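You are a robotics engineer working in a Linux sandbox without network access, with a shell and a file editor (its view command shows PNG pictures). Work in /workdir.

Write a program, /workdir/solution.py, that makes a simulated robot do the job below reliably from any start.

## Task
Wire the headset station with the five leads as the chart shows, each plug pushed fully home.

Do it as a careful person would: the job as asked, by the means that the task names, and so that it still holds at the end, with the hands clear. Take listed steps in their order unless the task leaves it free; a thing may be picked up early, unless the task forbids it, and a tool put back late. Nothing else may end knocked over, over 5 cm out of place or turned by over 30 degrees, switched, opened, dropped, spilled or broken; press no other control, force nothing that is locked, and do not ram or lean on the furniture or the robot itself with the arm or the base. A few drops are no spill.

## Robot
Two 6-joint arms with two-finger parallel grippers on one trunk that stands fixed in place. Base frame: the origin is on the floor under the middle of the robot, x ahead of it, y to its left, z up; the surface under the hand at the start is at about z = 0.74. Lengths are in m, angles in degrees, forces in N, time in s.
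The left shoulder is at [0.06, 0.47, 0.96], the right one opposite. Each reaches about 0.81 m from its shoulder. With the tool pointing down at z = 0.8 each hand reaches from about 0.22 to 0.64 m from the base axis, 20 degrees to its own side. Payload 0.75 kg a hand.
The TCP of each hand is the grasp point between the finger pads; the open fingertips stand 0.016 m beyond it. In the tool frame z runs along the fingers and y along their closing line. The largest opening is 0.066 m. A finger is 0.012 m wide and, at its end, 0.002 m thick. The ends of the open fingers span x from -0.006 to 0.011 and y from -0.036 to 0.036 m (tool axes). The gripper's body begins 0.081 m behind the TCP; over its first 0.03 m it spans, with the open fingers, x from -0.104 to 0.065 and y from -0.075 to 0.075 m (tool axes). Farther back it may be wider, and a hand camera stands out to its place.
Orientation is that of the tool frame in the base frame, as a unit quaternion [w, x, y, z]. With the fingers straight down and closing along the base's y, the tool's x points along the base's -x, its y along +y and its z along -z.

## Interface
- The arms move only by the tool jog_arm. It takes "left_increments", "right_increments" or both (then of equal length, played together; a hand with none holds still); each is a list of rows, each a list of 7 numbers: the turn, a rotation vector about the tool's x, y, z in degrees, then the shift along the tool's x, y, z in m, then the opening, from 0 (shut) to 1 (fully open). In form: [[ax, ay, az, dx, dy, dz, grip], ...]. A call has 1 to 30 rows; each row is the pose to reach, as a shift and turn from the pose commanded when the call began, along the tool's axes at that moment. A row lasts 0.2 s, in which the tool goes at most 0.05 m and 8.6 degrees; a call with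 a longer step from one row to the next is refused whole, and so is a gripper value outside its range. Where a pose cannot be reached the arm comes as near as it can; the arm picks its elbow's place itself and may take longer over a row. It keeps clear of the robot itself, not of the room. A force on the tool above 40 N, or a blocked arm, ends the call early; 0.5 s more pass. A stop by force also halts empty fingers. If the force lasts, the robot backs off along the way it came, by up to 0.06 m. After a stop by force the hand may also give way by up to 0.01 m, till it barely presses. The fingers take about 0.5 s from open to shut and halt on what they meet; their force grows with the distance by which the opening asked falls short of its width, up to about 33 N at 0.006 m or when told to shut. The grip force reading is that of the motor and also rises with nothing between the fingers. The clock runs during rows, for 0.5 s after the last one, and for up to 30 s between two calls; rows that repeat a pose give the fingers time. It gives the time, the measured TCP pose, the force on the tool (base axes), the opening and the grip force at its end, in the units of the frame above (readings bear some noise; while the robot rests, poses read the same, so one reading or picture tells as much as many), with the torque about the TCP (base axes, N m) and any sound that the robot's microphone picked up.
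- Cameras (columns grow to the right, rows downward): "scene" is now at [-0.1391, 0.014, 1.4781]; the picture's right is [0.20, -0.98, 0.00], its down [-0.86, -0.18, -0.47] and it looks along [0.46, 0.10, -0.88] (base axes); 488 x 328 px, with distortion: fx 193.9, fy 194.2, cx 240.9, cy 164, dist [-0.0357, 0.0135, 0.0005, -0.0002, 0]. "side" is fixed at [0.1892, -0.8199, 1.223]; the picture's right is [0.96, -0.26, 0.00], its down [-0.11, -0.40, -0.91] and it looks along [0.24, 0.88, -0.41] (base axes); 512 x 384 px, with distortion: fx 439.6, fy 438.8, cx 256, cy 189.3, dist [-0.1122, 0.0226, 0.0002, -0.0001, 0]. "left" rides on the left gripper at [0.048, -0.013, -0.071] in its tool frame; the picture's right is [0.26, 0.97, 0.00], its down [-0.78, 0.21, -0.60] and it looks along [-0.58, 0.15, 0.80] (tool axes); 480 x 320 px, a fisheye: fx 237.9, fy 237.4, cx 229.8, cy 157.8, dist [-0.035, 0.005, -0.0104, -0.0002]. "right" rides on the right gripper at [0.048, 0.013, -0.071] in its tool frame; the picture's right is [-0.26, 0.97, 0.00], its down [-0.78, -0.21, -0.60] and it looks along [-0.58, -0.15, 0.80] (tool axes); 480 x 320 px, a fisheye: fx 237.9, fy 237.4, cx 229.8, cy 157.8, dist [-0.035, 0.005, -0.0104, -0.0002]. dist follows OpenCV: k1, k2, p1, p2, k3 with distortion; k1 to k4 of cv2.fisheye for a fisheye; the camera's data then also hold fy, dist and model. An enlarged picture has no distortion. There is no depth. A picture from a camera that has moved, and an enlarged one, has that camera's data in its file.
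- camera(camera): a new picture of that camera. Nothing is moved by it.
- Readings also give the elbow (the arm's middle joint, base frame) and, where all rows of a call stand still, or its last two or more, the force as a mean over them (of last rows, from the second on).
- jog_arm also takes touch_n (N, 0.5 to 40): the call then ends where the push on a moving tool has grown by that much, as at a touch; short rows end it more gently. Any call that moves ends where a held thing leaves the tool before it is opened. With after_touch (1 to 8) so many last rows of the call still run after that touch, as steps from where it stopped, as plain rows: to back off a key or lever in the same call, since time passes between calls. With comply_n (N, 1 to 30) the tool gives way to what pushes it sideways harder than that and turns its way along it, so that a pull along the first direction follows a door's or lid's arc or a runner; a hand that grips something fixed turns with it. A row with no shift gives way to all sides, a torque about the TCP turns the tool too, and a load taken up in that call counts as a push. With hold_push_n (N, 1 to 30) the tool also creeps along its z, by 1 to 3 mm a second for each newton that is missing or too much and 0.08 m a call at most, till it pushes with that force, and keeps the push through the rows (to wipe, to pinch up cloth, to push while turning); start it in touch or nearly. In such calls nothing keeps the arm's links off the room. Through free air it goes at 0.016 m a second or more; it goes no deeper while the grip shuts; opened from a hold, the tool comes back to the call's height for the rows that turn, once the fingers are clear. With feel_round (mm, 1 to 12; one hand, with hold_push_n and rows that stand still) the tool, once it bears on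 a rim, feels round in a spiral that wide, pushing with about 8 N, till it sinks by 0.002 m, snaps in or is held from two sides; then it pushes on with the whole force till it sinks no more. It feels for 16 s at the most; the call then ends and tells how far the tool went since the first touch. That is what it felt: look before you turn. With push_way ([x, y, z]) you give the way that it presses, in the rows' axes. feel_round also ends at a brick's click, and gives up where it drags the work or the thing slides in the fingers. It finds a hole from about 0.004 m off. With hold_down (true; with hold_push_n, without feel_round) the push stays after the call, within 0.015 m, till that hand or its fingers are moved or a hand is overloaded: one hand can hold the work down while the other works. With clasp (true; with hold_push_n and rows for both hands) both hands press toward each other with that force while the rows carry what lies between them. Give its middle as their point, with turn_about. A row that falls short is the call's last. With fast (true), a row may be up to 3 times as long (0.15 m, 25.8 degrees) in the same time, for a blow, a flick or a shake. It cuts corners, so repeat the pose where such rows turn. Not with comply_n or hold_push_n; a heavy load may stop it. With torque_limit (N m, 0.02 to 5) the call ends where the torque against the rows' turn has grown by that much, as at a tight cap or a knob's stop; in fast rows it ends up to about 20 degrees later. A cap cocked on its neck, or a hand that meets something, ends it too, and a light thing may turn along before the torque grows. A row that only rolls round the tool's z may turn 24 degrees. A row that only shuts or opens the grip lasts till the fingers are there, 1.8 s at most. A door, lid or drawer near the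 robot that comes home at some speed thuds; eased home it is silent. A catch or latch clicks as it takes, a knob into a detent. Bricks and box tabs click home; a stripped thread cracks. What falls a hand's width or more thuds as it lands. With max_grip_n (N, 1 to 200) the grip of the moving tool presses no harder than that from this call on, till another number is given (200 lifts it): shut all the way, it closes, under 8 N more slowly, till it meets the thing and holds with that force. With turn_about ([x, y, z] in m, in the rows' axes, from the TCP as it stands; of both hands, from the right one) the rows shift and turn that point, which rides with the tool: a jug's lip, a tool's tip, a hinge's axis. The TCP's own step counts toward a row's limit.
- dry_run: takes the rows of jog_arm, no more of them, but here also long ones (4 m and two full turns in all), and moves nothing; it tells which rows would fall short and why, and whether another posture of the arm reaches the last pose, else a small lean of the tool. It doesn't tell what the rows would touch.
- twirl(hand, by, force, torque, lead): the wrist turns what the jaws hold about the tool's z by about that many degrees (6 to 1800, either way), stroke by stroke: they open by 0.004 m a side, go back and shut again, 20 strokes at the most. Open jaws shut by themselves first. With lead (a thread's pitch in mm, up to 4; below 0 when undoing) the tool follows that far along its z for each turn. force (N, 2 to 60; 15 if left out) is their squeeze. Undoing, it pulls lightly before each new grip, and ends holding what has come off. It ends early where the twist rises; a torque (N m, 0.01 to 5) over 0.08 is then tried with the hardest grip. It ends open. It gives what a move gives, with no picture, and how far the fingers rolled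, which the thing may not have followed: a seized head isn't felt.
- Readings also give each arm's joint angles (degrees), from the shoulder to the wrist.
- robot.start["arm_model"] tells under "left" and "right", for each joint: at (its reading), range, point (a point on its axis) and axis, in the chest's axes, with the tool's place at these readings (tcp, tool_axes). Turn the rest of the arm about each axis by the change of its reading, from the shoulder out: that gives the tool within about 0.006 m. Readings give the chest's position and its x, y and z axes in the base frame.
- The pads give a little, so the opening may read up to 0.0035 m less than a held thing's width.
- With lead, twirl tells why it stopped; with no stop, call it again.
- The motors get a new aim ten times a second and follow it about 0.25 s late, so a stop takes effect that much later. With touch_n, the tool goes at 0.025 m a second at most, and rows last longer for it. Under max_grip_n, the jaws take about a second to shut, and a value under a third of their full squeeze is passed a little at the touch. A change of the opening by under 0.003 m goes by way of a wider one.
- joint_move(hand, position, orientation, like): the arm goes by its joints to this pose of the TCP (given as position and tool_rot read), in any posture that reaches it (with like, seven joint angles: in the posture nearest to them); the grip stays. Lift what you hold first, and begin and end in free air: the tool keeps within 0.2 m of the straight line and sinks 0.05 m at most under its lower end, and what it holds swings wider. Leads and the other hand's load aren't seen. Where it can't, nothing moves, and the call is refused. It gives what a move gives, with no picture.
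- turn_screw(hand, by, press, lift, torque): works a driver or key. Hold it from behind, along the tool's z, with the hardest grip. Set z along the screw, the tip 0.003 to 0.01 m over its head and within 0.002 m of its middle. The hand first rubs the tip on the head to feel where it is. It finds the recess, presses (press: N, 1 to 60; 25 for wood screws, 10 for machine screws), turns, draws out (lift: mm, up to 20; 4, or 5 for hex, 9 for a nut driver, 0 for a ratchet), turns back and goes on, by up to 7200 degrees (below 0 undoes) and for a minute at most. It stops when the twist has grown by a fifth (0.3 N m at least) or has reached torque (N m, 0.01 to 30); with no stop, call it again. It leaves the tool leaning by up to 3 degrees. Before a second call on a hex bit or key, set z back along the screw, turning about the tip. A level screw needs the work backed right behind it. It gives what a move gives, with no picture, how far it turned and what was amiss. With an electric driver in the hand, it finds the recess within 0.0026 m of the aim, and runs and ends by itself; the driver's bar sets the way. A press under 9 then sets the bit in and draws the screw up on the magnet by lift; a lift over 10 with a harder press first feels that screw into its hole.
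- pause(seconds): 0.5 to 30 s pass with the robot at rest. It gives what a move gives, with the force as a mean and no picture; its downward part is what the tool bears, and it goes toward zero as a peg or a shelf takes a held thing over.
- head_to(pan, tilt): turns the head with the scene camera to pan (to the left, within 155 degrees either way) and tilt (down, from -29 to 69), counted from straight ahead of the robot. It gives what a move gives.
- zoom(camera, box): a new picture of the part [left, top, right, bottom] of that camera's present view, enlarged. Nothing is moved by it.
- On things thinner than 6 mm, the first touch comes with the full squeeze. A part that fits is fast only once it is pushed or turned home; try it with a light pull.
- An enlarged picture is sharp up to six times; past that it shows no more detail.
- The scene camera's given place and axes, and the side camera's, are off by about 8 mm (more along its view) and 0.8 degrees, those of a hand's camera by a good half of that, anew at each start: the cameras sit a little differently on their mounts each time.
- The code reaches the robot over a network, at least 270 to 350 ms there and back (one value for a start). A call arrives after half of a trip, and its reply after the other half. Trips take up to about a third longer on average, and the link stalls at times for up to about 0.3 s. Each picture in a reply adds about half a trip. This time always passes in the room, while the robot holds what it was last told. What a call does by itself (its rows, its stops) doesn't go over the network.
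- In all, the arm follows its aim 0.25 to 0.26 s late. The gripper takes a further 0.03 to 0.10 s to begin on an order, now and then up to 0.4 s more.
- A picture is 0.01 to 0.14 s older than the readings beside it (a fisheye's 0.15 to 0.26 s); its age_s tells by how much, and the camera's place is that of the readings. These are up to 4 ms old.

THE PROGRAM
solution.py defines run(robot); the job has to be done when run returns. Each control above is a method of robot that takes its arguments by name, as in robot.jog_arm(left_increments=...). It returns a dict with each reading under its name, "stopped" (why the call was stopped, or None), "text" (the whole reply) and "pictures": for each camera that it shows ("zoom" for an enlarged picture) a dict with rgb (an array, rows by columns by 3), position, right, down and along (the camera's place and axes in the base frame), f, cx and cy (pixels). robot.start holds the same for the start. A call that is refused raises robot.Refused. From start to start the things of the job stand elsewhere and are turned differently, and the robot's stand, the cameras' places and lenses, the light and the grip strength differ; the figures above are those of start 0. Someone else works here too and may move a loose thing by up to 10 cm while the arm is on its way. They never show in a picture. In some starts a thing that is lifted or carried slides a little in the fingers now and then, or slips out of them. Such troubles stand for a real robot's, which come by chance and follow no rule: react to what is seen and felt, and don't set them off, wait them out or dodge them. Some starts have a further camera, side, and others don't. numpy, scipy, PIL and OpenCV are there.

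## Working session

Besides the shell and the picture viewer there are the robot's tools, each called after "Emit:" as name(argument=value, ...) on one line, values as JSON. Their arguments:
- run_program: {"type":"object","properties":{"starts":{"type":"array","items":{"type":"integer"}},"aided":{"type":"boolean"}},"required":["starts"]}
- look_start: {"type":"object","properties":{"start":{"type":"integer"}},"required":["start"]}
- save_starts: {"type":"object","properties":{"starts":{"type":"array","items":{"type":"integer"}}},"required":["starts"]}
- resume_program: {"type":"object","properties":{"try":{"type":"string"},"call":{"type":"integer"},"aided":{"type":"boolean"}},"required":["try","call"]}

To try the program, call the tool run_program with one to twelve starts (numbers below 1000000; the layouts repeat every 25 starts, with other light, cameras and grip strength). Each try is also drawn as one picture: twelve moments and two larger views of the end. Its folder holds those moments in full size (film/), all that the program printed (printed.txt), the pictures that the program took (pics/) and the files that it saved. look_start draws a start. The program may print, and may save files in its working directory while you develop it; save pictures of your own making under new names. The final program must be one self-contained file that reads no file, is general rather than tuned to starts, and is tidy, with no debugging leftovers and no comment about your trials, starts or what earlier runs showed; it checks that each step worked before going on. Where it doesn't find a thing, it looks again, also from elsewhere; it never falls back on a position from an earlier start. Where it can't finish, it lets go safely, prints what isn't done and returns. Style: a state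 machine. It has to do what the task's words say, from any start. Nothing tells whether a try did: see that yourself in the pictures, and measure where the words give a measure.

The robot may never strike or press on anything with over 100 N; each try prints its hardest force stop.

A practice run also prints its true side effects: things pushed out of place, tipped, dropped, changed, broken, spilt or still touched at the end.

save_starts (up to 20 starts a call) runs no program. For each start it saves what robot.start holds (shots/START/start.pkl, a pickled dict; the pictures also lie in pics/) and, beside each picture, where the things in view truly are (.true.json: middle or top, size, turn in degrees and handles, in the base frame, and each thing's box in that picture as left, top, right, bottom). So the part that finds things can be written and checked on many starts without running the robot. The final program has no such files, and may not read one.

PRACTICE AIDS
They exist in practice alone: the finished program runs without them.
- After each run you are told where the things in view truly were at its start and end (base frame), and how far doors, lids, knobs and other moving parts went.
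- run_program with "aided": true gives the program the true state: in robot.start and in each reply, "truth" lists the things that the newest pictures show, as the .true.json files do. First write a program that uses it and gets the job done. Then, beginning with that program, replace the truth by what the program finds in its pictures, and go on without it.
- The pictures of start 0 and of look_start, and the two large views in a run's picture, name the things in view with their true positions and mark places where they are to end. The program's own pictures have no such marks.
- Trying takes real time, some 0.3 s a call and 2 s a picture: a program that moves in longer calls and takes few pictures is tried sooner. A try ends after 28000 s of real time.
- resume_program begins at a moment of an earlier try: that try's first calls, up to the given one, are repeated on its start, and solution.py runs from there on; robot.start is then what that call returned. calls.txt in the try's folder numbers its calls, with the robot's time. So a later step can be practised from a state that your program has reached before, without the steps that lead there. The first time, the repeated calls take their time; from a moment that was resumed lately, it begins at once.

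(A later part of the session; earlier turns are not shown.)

```bash
cd /workdir; cat runs/008_start0/out.txt | sed 's/  */ /g'
```

```text
left 0.33
[0. 0. 0.] err [-0.97 -5.41 -1.81] dq [ 14.5 63.29 -26.5 -7.06 -37.48 19.88] qe [ 0.7 0.39 -0.25 0.06 -0.04 0.12] creep 
[ 0.13 -0.13 0.64] err [-0.02 -0.57 -0.32] dq [ 0.01 -0.06 -0.06 0.02 0.12 -0.01] qe [-0. 0.1 -0.11 0.29 0.09 -0.09] creep 
[ 0.05 -0.27 0.18] err [0.23 0.08 0.02] dq [ 0.03 -0. -0.04 -0. 0.05 0.03] qe [-0.02 -0. 0.01 0. -0.07 -0.03] creep 
[ 3.91 2.84 -2.11] err [-0.58 -2.35 0.46] dq [-0.59 0.63 -0.6 0.18 -0.09 -0.72] qe [ 0.3 -0.1 0.1 0.02 -0.2 0.12] creep [ 0.28 -0. 0.2 ]
[-1.27 -0.62 0.04] err [ 1.35 -0.48 0.06] dq [ 0.15 -0.14 0.24 -0.07 -0.09 0.21] qe [ 0.03 0.14 -0.25 -0.14 -0.02 0.09] creep 
[-1.16 -0.11 -0.62] err [ 1.26 -0.32 0.41] dq [ 0.08 -0.06 0.28 -0.06 -0.21 0.14] qe [-0.04 0.05 -0.17 0.05 -0.08 -0.04] creep 
[-2.2 -1.63 -0.95] err [1.09 0.06 0.56] dq [ 0.34 -0.07 0.39 -0.17 -0.28 0.49] qe [-0.09 0.08 -0.31 0.18 0.26 -0.19] creep 
[ 0.41 1.04 -0.13] err [-0.58 -0.86 0.12] dq [-0.16 0.02 0. 0.05 -0.03 -0.2 ] qe [ 0.15 -0. -0.04 -0.05 0.17 0.1 ] creep [ 0.02 0.14 -0. ]
[ 0.68 -0.33 0.18] err [-0.3 0.04 -0.03] dq [ 0.01 0.08 -0.19 0.02 0.11 -0.01] qe [-0.01 -0.01 0.01 0.08 0.08 -0.29] creep 
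[ 2.71 0.28 -2.23] err [-0.64 -0.08 0.12] dq [-0.18 0.62 -0.55 0.05 -0.08 -0.21] qe [ 0.06 -0.07 0.08 -0.06 0.06 0.21] creep 
[-0.92 -0.46 0.22] err [-1.99 0.45 -2.01] dq [ 0.11 -0.12 0.17 -0.04 -0.04 0.15] qe [ 0.06 0.13 0.23 -0.06 0.03 -0.05] creep 
[-0.5 -0.1 -0.08] err [ 0.82 -0.14 0.07] dq [ 0.04 -0.05 0.11 -0.02 -0.06 0.06] qe [-0. 0.05 -0.07 -0.09 -0.12 0.04] creep [0.1 0.01 0.1 ]
[1.62 0.64 1.07] err [0.33 0.48 0.42] dq [-0.17 0.04 -0.35 0.11 0.29 -0.28] qe [-0.05 -0.05 -0.01 -0.09 0.03 -0.02] creep 
[-0.65 -0.13 0.78] err [ 0.24 -0.18 -0.88] dq [ 0.05 -0.18 0.12 -0.01 0.06 0.05] qe [ 0.01 0.19 -0.13 -0. 0.03 0.25] creep 
[ 0.75 -0.63 0.76] err [ 1.7 -0.96 0.98] dq [ 0.04 0.03 -0.25 0.02 0.23 0.01] qe [ 0.04 0. -0.2 -0.03 -0.16 -0.01] creep 
[4.04 2.34 0.79] err [-0.31 0.97 0.4 ] dq [-0.52 0.3 -0.76 0.25 0.41 -0.74] qe [-0.14 -0.11 0.07 0.17 0.1 -0.36] creep [ 0.14 -0.2 0.1 ]
[[ 0.01 -0.03 0.07 -0.81 -0. 0.65]
 [ 0.19 0.81 0.46 0.1 0.17 0.21]]
left 0.06
[0. 0. 0.] err [ 2.75 1.34 -0.05] dq [ 30.51 20.08 -35.48 -18.99 13.44 40.82] qe [-0.06 0.23 -0.26 -0.92 0.18 0.68] creep 
[-0.31 1.46 1.96] err [-0.32 -0.13 -3.22] dq [-0.07 -0.45 0.46 0.01 -0.04 -0.07] qe [ 0.06 0.42 -0.16 -0.11 0.01 -0.13] creep 
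[0.9 0.66 0.18] err [-0.02 1.06 -0.68] dq [-0.12 -0.01 -0.02 0.04 -0.02 -0.14] qe [ 0.02 -0. 0.19 -0.34 0. 0.14] creep 
[-3.62 -0.01 1.97] err [-3.07 3.11 -7.5 ] dq [ 0.31 -0.62 0.8 -0.13 -0.03 0.43] qe [ 0.09 0.45 0.57 -0.17 0.03 0.17] creep [ 0.13 -0.32 0.73]
[-1.29 0.4 0.43] err [-0.12 -1. -1.15] dq [ 0.08 -0.25 0.4 -0.07 -0.1 0.18] qe [ 0.09 0.21 -0.13 -0.14 -0.11 -0.08] creep 
[ 0.35 -0.59 -0.33] err [0.84 0.01 2.54] dq [ 0.01 0.16 -0.25 0.03 0.08 -0.04] qe [-0. -0.16 -0.18 -0.13 0.3 0.14] creep 
[-1.31 -3.51 5.22] err [ 0.51 -0.6 -0.53] dq [ 0.35 -0.15 -0.84 0.31 1.02 -0.23] qe [-0.06 0.13 -0.17 0.19 -0.11 -0.27] creep 
[-0.5 0.33 -0.26] err [ 0.71 -0.55 0.36] dq [ 0.02 -0.08 0.22 -0.05 -0.11 0.1 ] qe [-0.03 0.01 -0.07 -0.04 -0.16 0.1 ] creep [-0.11 0.42 0.2 ]
[0.79 0.66 0.32] err [ 0.13 0.86 -0.03] dq [-0.11 -0.04 0.01 0.03 -0.02 -0.13] qe [-0.01 0.01 -0.02 -0.12 0.21 0.23] creep 
[-6.61 0.16 2.05] err [-0.18 -0.4 -0.17] dq [ 0.57 -0.99 1.49 -0.29 -0.22 0.87] qe [ 0.07 0.07 -0.07 -0.13 0.05 -0.07] creep 
[ 1. -0.62 1.82] err [-0.49 0.34 0.51] dq [-0.05 0.03 -0.45 0.16 0.35 -0.3 ] qe [ 0. -0.07 -0.03 0.16 0.24 -0.1 ] creep 
[-0.66 -0.33 0.47] err [-0.21 -0.33 -0.37] dq [ 0.08 -0.07 0.04 -0. 0.06 0.06] qe [ 0.06 0.02 0.06 -0.13 -0.11 0.14] creep [-0.08 0.07 0.01]
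[0.15 6.01 0.57] err [ 0.44 0.83 -0.28] dq [-0.42 -0.93 1.69 -0.21 -0.84 0.03] qe [-0.05 -0.02 0.14 -0.19 -0.09 0.17] creep 
[-0.63 -0.38 -1.09] err [0.26 0.24 0.39] dq [ 0.08 0.09 0.06 -0.07 -0.1 0.17] qe [ 0.01 -0.07 0.1 -0.22 -0.07 0.13] creep 
[-0.64 0.32 0.29] err [ 0.43 -0.39 -0.48] dq [ 0.04 -0.15 0.22 -0.04 -0.05 0.08] qe [-0. 0.05 0.05 -0.16 -0.27 0.12] creep 
[ 3.88 -2.26 5.07] err [-0.47 1.92 0.12] dq [-0.19 0.27 -1.63 0.56 1.12 -1.02] qe [-0.07 -0.27 0.48 -0.06 -0.07 0.12] creep [ 0.28 -0.37 0.52]
[[-0.01 -0.72 0.07 0.18 -0.11 -0.13]
 [ 0.14 1.29 0.44 0.04 0.05 0.06]]
right -0.03
[0. 0. 0.] err [ 0.15 0.55 -4.14] dq [ 46.6 90.08 -74.32 -24.04 -18.32 58.69] qe [ 0.21 0.81 -0.67 -0.65 0.4 0.51] creep 
[-0.29 1.57 -0.43] err [-0.81 1.01 1.24] dq [ 0.12 0.29 -0.49 0.03 0.23 0.02] qe [ 0.11 -0.07 -0.11 0.08 0.16 0.28] creep 
[-0.37 0.12 0.52] err [-0.49 0.84 -0.29] dq [ 0.04 -0.07 0.04 0. 0.05 0.02] qe [ 0.12 0.09 -0.09 -0.12 0.01 0.28] creep 
[ 0.48 -1.76 -4.02] err [-0.94 1.2 -0.56] dq [-0.15 0.12 0.6 -0.18 -0.71 0.22] qe [ 0.17 0.25 -0.4 0. 0.35 0.68] creep [0.11 0.11 0.06]
[-1.4 0.5 0.99] err [ 0.07 0.38 -0.59] dq [ 0.15 -0.19 0.17 -0.02 0.08 0.14] qe [ 0.02 0.17 -0.21 0.01 0.1 0.06] creep 
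[-0.08 -0.54 0.44] err [ 0.06 1.02 -0.53] dq [-0.03 -0.15 0.21 -0.01 -0.06 0. ] qe [ 0.02 0.16 -0.23 0.11 -0.05 -0. ] creep 
[-3.84 -2.14 1.86] err [-2.11 -0.09 -9.78] dq [ 0.2 -1.07 1.74 -0.24 -0.53 0.55] qe [ 0.17 1. -0.04 -0.16 -0.3 -0.15] creep 
[-2.25 0.39 -0.58] err [-0.27 -0.02 -1.21] dq [ 0.22 -0.16 0.44 -0.12 -0.17 0.37] qe [-0.01 0.15 -0.08 0.12 0.03 0.03] creep [0.01 0.01 0.19]
[ 0.05 -0.04 0.1 ] err [-0.14 0.05 -0.01] dq [-0.01 -0.01 -0. 0. 0.01 -0.01] qe [ 0.01 -0. 0.01 -0. 0.01 0.01] creep 
[ 2.08 -2.28 4.26] err [-0.69 -0.88 -4.84] dq [-0.32 -0.56 0.23 0.16 0.18 -0.5 ] qe [-0.01 0.49 -0.06 0.06 -0.02 -0.2 ] creep 
[0.73 0.84 1.16] err [0.38 0.27 1.54] dq [-0.01 0.13 -0.5 0.11 0.33 -0.21] qe [-0. -0.11 -0.08 -0.01 0.08 0.11] creep 
[0.39 0.42 0.04] err [-0.31 -0.24 0.07] dq [-0.01 0.12 -0.25 0.04 0.11 -0.08] qe [ 0.01 -0.12 0.23 -0.04 -0.14 0.18] creep [0.01 0.11 0.29]
[-4.28 -0.41 -2.31] err [-0.24 -1.08 -3.39] dq [ 0.34 -0.38 1.25 -0.32 -0.65 0.8 ] qe [-0.01 0.28 0.15 -0.19 -0.15 0.4 ] creep 
[-1.42 0.26 -0.57] err [-0.16 0.55 -0.43] dq [ 0.14 -0.07 0.26 -0.08 -0.12 0.24] qe [ 0.07 0.08 -0.04 -0.11 -0.07 0.16] creep 
[-0.51 -0.52 0.13] err [ 0.02 -0.37 -0.62] dq [ 0.01 -0.17 0.31 -0.05 -0.12 0.09] qe [-0.02 0.1 -0.09 0.05 0.13 0.01] creep 
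[ 1.08 3.97 -0.04] err [0.83 1.81 8.55] dq [ 0.15 0.84 -1.68 0.24 0.81 -0.3 ] qe [ 0.01 -0.84 -0.04 0.17 0.18 -0.4 ] creep [0. 0. 0.]
[[-0.02 -0.96 0.56 -0.14 -0.36 0.17]
 [ 0.12 1.05 0.43 0.03 0.15 0.03]]
```

```bash
cd /workdir; ls -la; ls src runs
```

```text
total 104
drwxr-xr-x  8 agent agent  4096 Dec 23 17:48 .
drwxr-xr-x 22 root  root   4096 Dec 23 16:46 ..
-rw-r--r--  1 agent agent   894 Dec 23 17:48 an1.py
-rw-r--r--  1 agent agent   933 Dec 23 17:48 an2.py
-rw-r--r--  1 agent agent   570 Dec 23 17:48 dev.py
-rw-r--r--  1 agent agent   882 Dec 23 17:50 exp.py
-rw-r--r--  1 agent agent  6114 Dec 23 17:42 facecal.py
-rw-r--r--  1 agent agent  3619 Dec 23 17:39 glyphs_dev.py
-rw-r--r--  1 agent agent  1363 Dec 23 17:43 kin_test.py
-rw-r--r--  1 agent agent    92 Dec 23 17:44 mkexp.sh
-rw-r--r--  1 agent agent   709 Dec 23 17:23 mont.py
drwxr-xr-x  2 agent agent  4096 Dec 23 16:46 pics
drwxr-xr-x  8 agent agent  4096 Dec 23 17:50 runs
drwxr-xr-x 27 agent agent  4096 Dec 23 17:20 shots
-rw-r--r--  1 agent agent 13160 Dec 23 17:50 solution.py
drwxr-xr-x  2 agent agent  4096 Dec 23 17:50 src
drwxr-xr-x  3 agent agent  4096 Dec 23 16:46 start0
drwxr-xr-x  2 agent agent  4096 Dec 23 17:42 tmp
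-rw-r--r--  1 agent agent  1170 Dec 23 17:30 tools.py
-rw-r--r--  1 agent agent  2866 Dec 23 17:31 xlib.py
-rw-r--r--  1 agent agent  3206 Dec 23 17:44 xlib2.py
runs:
003_start0
004_start0
005_start0
006_start18
007_start0
008_start0

src:
00_head.py
10_geometry.py
15_kinematics.py
20_view.py
25_glyphs.py
30_faces.py
50_arm.py
```

```bash
cd /workdir; cat src/00_head.py src/10_geometry.py src/15_kinematics.py src/20_view.py
```

```text
import functools
import itertools
import math
from dataclasses import dataclass, field

import cv2
import numpy as np
from scipy.spatial.transform import Rotation

MM = 0.001
EDGE_NOISE = 2.0      # pixels; generous, as neighbouring edge points err together

# ---------------------------------------------------------------------------------------------
# Poses: 4 x 4 matrices, lengths in metres
# ---------------------------------------------------------------------------------------------

def pose(position=(0, 0, 0), rotation=None):
    matrix = np.eye(4)
    matrix[:3, 3] = position
    if rotation is not None:
        matrix[:3, :3] = rotation
    return matrix


def turn(axis, degrees):
    return Rotation.from_euler(axis, degrees, degrees=True).as_matrix()


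def inverse(matrix):
    return pose(-matrix[:3, :3].T @ matrix[:3, 3], matrix[:3, :3].T)


def apply(matrix, points):
    return np.asarray(points, float) @ matrix[:3, :3].T + matrix[:3, 3]


def step_of(matrix):
    """A pose as six numbers: its shift, then its rotation vector in radians."""
    return np.concatenate([matrix[:3, 3], Rotation.from_matrix(matrix[:3, :3]).as_rotvec()])


def pose_of(step):
    return pose(step[:3], Rotation.from_rotvec(step[3:]).as_matrix())


def unit(vectors):
    vectors = np.asarray(vectors, float)
    return vectors / np.maximum(np.linalg.norm(vectors, axis=-1, keepdims=True), 1e-12)


def heading(matrix):
    """The direction of a pose's x axis seen from above, in degrees."""
    return math.degrees(math.atan2(matrix[1, 0], matrix[0, 0]))


def wrapped(degrees):
    return (degrees + 180.0) % 360.0 - 180.0


def spread(millimetres, degrees):
    """Standard deviations of a pose step, from shifts in mm and turns in degrees."""
    return np.concatenate([np.broadcast_to(millimetres, 3) * MM, np.radians(np.broadcast_to(degrees, 3))])


# ---------------------------------------------------------------------------------------------
# The arms' kinematics. Joints, in degrees: base, shoulder, elbow, forearm roll, wrist, wrist roll
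# ---------------------------------------------------------------------------------------------

SIDE = {"left": 1, "right": -1}
UPPER_ARM, FOREARM, HAND_LENGTH = np.array([0.06, 0.0, 0.30]), 0.30, 0.1995
TOOL_AXES = np.array([[0, 0, 1], [0, 1, 0], [-1, 0, 0]], float)


def shoulder(side):
    return np.array([0.06, 0.47 * SIDE[side], 0.96])


def forward(side, joints):
    sign = SIDE[side]
    upper = pose(shoulder(side), turn("ZY", [-sign * joints[0], joints[1]]))
    lower = upper @ pose(UPPER_ARM, turn("y", joints[2] - 90))
    wrist = lower @ pose([FOREARM, 0, 0], turn("XYX", [-sign * joints[3], joints[4], -sign * joints[5]]))
    return wrist @ pose([HAND_LENGTH, 0, 0], TOOL_AXES)


def backward(side, tool):
    """The joints for a tool pose, with the elbow up and the wrist bent down."""
    sign = SIDE[side]
    x, y, z = tool[:3, 3] - HAND_LENGTH * tool[:3, 2] - shoulder(side)
    upper, span = np.linalg.norm(UPPER_ARM), math.sqrt(x * x + y * y + z * z)
    offset = math.degrees(math.atan2(UPPER_ARM[0], UPPER_ARM[2]))

    def angle(a, b, opposite):
        return math.degrees(math.acos(min(1.0, max(-1.0, (a * a + b * b - opposite ** 2) / (2 * a * b)))))

    base = math.degrees(math.atan2(y, x))
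    lift = math.degrees(math.atan2(math.hypot(x, y), z)) - angle(upper, span, FOREARM) - offset
    elbow = 180 - angle(upper, FOREARM, span) + offset
    rest = turn("ZY", [base, lift + elbow - 90]).T @ tool[:3, :3] @ TOOL_AXES.T
    bend = math.degrees(math.acos(min(1.0, max(-1.0, rest[0, 0]))))
    roll = math.degrees(math.atan2(rest[1, 0], -rest[2, 0]))
    spin = math.degrees(math.atan2(rest[0, 1], rest[0, 2]))
    return np.array([-sign * base, lift, elbow, -sign * roll, bend, -sign * spin])


def aim(position, yaw=0.0, tilt=0.0):
    """A tool pose: fingers down, leaning ahead by tilt, closing across the direction yaw."""
    return pose(position, turn("ZY", [yaw, -tilt]) @ np.diag([-1.0, 1.0, -1.0]))


# ---------------------------------------------------------------------------------------------
# Pictures, and fitting a model's edges to them
# ---------------------------------------------------------------------------------------------

class View:
    """An enlarged picture. Points are given to it in its own frame: right, down, along."""

    def __init__(self, picture):
        self.rgb = np.asarray(picture["rgb"], np.float32)
        self.f, self.centre = float(picture["f"]), np.array([picture["cx"], picture["cy"]], float)
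        u, _, vt = np.linalg.svd(np.array([picture["right"], picture["down"], picture["along"]], float).T)
        self.pose = pose(picture["position"], u @ vt)
        self.height, self.width = self.rgb.shape[:2]
        self.smooth = cv2.GaussianBlur(self.rgb, (0, 0), 0.9)
        self.grey = self.smooth.mean(axis=2)
        self.hidden = np.zeros((self.height, self.width), np.uint8)

    def project(self, points):
        return self.f * points[..., :2] / np.maximum(points[..., 2:], 1e-3) + self.centre

    def ray(self, pixels):
        flat = (np.asarray(pixels, float) - self.centre) / self.f
        return np.concatenate([flat, np.ones(flat.shape[:-1] + (1,))], axis=-1)

    def hull(self, points):
        """The indices of those points that make their outline."""
        return cv2.convexHull(self.project(points).astype(np.float32), returnPoints=False)[:, 0]

    def covered(self, solids, margin=0):
        """A mask of what the convex solids cover, widened by a margin in pixels."""
        mask = np.zeros_like(self.hidden)
        for points in solids:
            corners = np.round(np.clip(self.project(points)[self.hull(points)], -2e4, 2e4)).astype(np.int32)
            cv2.fillConvexPoly(mask, corners, 1)
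            if margin >= 1:
                cv2.polylines(mask, [corners], True, 1, int(2 * margin))
        return mask

    def visible(self, pixels, hidden=None):
        hidden = self.hidden if hidden is None else hidden
        u, v = np.round(np.clip(pixels, -1e4, 1e4)).astype(int).reshape(-1, 2).T
        inside = (u >= 3) & (v >= 3) & (u < self.width - 3) & (v < self.height - 3)
        inside[inside] = hidden[v[inside], u[inside]] == 0
        return inside.reshape(pixels.shape[:-1])


def sample(image, pixels):
    grid = np.asarray(pixels, np.float32)
    return cv2.remap(image, grid[..., 0], grid[..., 1], cv2.INTER_LINEAR, borderMode=cv2.BORDER_REPLICATE)


@dataclass
class Edges:
    """Points on a model's edges, each with the edge's direction and a direction across it."""
    points: np.ndarray
    along: np.ndarray
    across: np.ndarray
    sign: np.ndarray      # 1 or -1: the picture's value rises or falls across the edge; 0: either
    weight: np.ndarray

    def only(self, keep):
        return Edges(*(part[keep] for part in vars(self).values()))

    @staticmethod
    def join(parts):
        return Edges(*(np.concatenate(column) for column in zip(*(vars(part).values() for part in parts))))

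    @staticmethod
    def around(corners, spacing, across, sign, weight=1.0):
        """The edges of a closed polygon; across(points, along) tells the way across each."""
        sides = np.roll(corners, -1, axis=0) - corners
        ends = np.cumsum(np.linalg.norm(sides, axis=1))
        marks = np.arange(spacing / 2, max(ends[-1], spacing), spacing)
        side = np.minimum(np.searchsorted(ends, marks), len(ends) - 1)
        along = unit(sides[side])
        points = corners[side] + sides[side] - along * (ends[side] - marks)[:, None]
        ones = np.ones(len(points))
        return Edges(points, along, across(points, along), sign * ones, weight * ones)


@dataclass
class Fit:
    pose: np.ndarray      # the model in the view's frame
    share: float          # of the edge points in view, the share that lies on an edge
    count: int            # how many those are
    sigma: np.ndarray     # how well the picture alone fixes the pose


def seek_edges(view, image, placed, edges, reach):
    """Looks across each edge for the picture's own. Returns pixels, normals, offsets and contrasts."""
    points = apply(placed, edges.points)
    pixels = view.project(points)
    tangent = unit(view.project(points + 1e-4 * edges.along @ placed[:3, :3].T) - pixels)
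    normal = tangent[:, ::-1] * [1, -1]
    side = view.project(points + 1e-4 * edges.across @ placed[:3, :3].T) - pixels
    normal *= np.where((normal * side).sum(axis=1) < 0, -1, 1)[:, None]
    steps = np.arange(-math.ceil(reach) - 2, math.ceil(reach) + 3)
    line = pixels[:, None] + steps[None, :, None] * normal[:, None]
    profile = sum(sample(image, line + shift * tangent[:, None]) for shift in (-2, 0, 2)) / 3
    slope = (profile[:, 2:] - profile[:, :-2]) / 2
    if slope.ndim == 3:
        signed = slope[..., 0] * edges.sign[:, None]
        either = np.linalg.norm(slope, axis=2)
        slope = np.where(edges.sign[:, None] == 0, either, np.where(signed > 0, either, 0))
    else:
        slope = np.where(edges.sign[:, None] == 0, np.abs(slope), slope * edges.sign[:, None])
    before, here, after, offsets = slope[:, :-2], slope[:, 1:-1], slope[:, 2:], steps[2:-2]
    peaks = (here >= before) & (here > after) & view.visible(line[:, 2:-2])
    score = np.where(peaks, np.maximum(here, 0), 0) * np.exp(-0.5 * (offsets / (0.7 * reach)) ** 2)
    rows, best = np.arange(len(score)), score.argmax(axis=1)
    before, here, after = before[rows, best], here[rows, best], after[rows, best]
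    fine = 0.5 * (before - after) / np.minimum(before - 2 * here + after, -1e-6)
    return pixels, normal, offsets[best] + np.clip(fine, -1, 1), np.where(score[rows, best] > 0, here, 0)


def fit_edges(view, image, model, start, expected, sigma, reaches):
    """Moves a model from a start onto the picture's edges, drawn toward an expected pose.

    model(pose) gives its Edges; sigma is the doubt of the expected pose in the model's own axes;
    reaches are how far to look in each round, in metres at the model.
    """
    placed, fit = start, Fit(start, 0.0, 0, np.full(6, np.inf))
    for reach in reaches:
        edges = model(placed)
        edges = edges.only(view.visible(view.project(apply(placed, edges.points))))
        if len(edges.points) < 12:
            return Fit(placed, 0.0, 0, np.full(6, np.inf))
        scale = view.f / np.median(apply(placed, edges.points)[:, 2])
        reach = max(reach * scale, 2.5)
        pixels, normal, offset, contrast = seek_edges(view, image, placed, edges, reach)
        targets = pixels + normal * offset[:, None]
        typical = max(np.percentile(contrast, 70), 1.0)
        trust = edges.weight * np.clip(contrast / (0.4 * typical), 0, 1) ** 2
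        for tolerance in (0.6 * reach, 0.35 * reach, 0.25 * reach):
            points = apply(placed, edges.points)
            error = ((targets - view.project(points)) * normal).sum(axis=1)
            weight = trust / (1 + (error / max(tolerance, 0.7)) ** 2) ** 2
            depth = points[:, 2:]
            pull = view.f / depth * np.hstack([normal, -(normal * points[:, :2]).sum(axis=1, keepdims=True) / depth])
            pull = pull @ placed[:3, :3]
            jacobian = np.hstack([pull, np.cross(edges.points, pull)])
            information = jacobian.T @ (jacobian * weight[:, None]) / EDGE_NOISE ** 2
            drift = step_of(inverse(expected) @ placed)
            gradient = jacobian.T @ (weight * error) / EDGE_NOISE ** 2 - drift / sigma ** 2
            placed = placed @ pose_of(np.linalg.solve(information + np.diag(sigma ** -2.0), gradient))
        error = ((targets - view.project(apply(placed, edges.points))) * normal).sum(axis=1)
        good = (np.abs(error) < max(1.2, 0.15 * MM * scale)) & (contrast > 0.2 * typical)
        covariance = np.linalg.inv(information + np.diag(spread(1000, 180) ** -2.0))
        fit = Fit(placed, float(np.average(good, weights=edges.weight)), int(good.sum()), np.sqrt(np.diag(covariance)))
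    return fit
```

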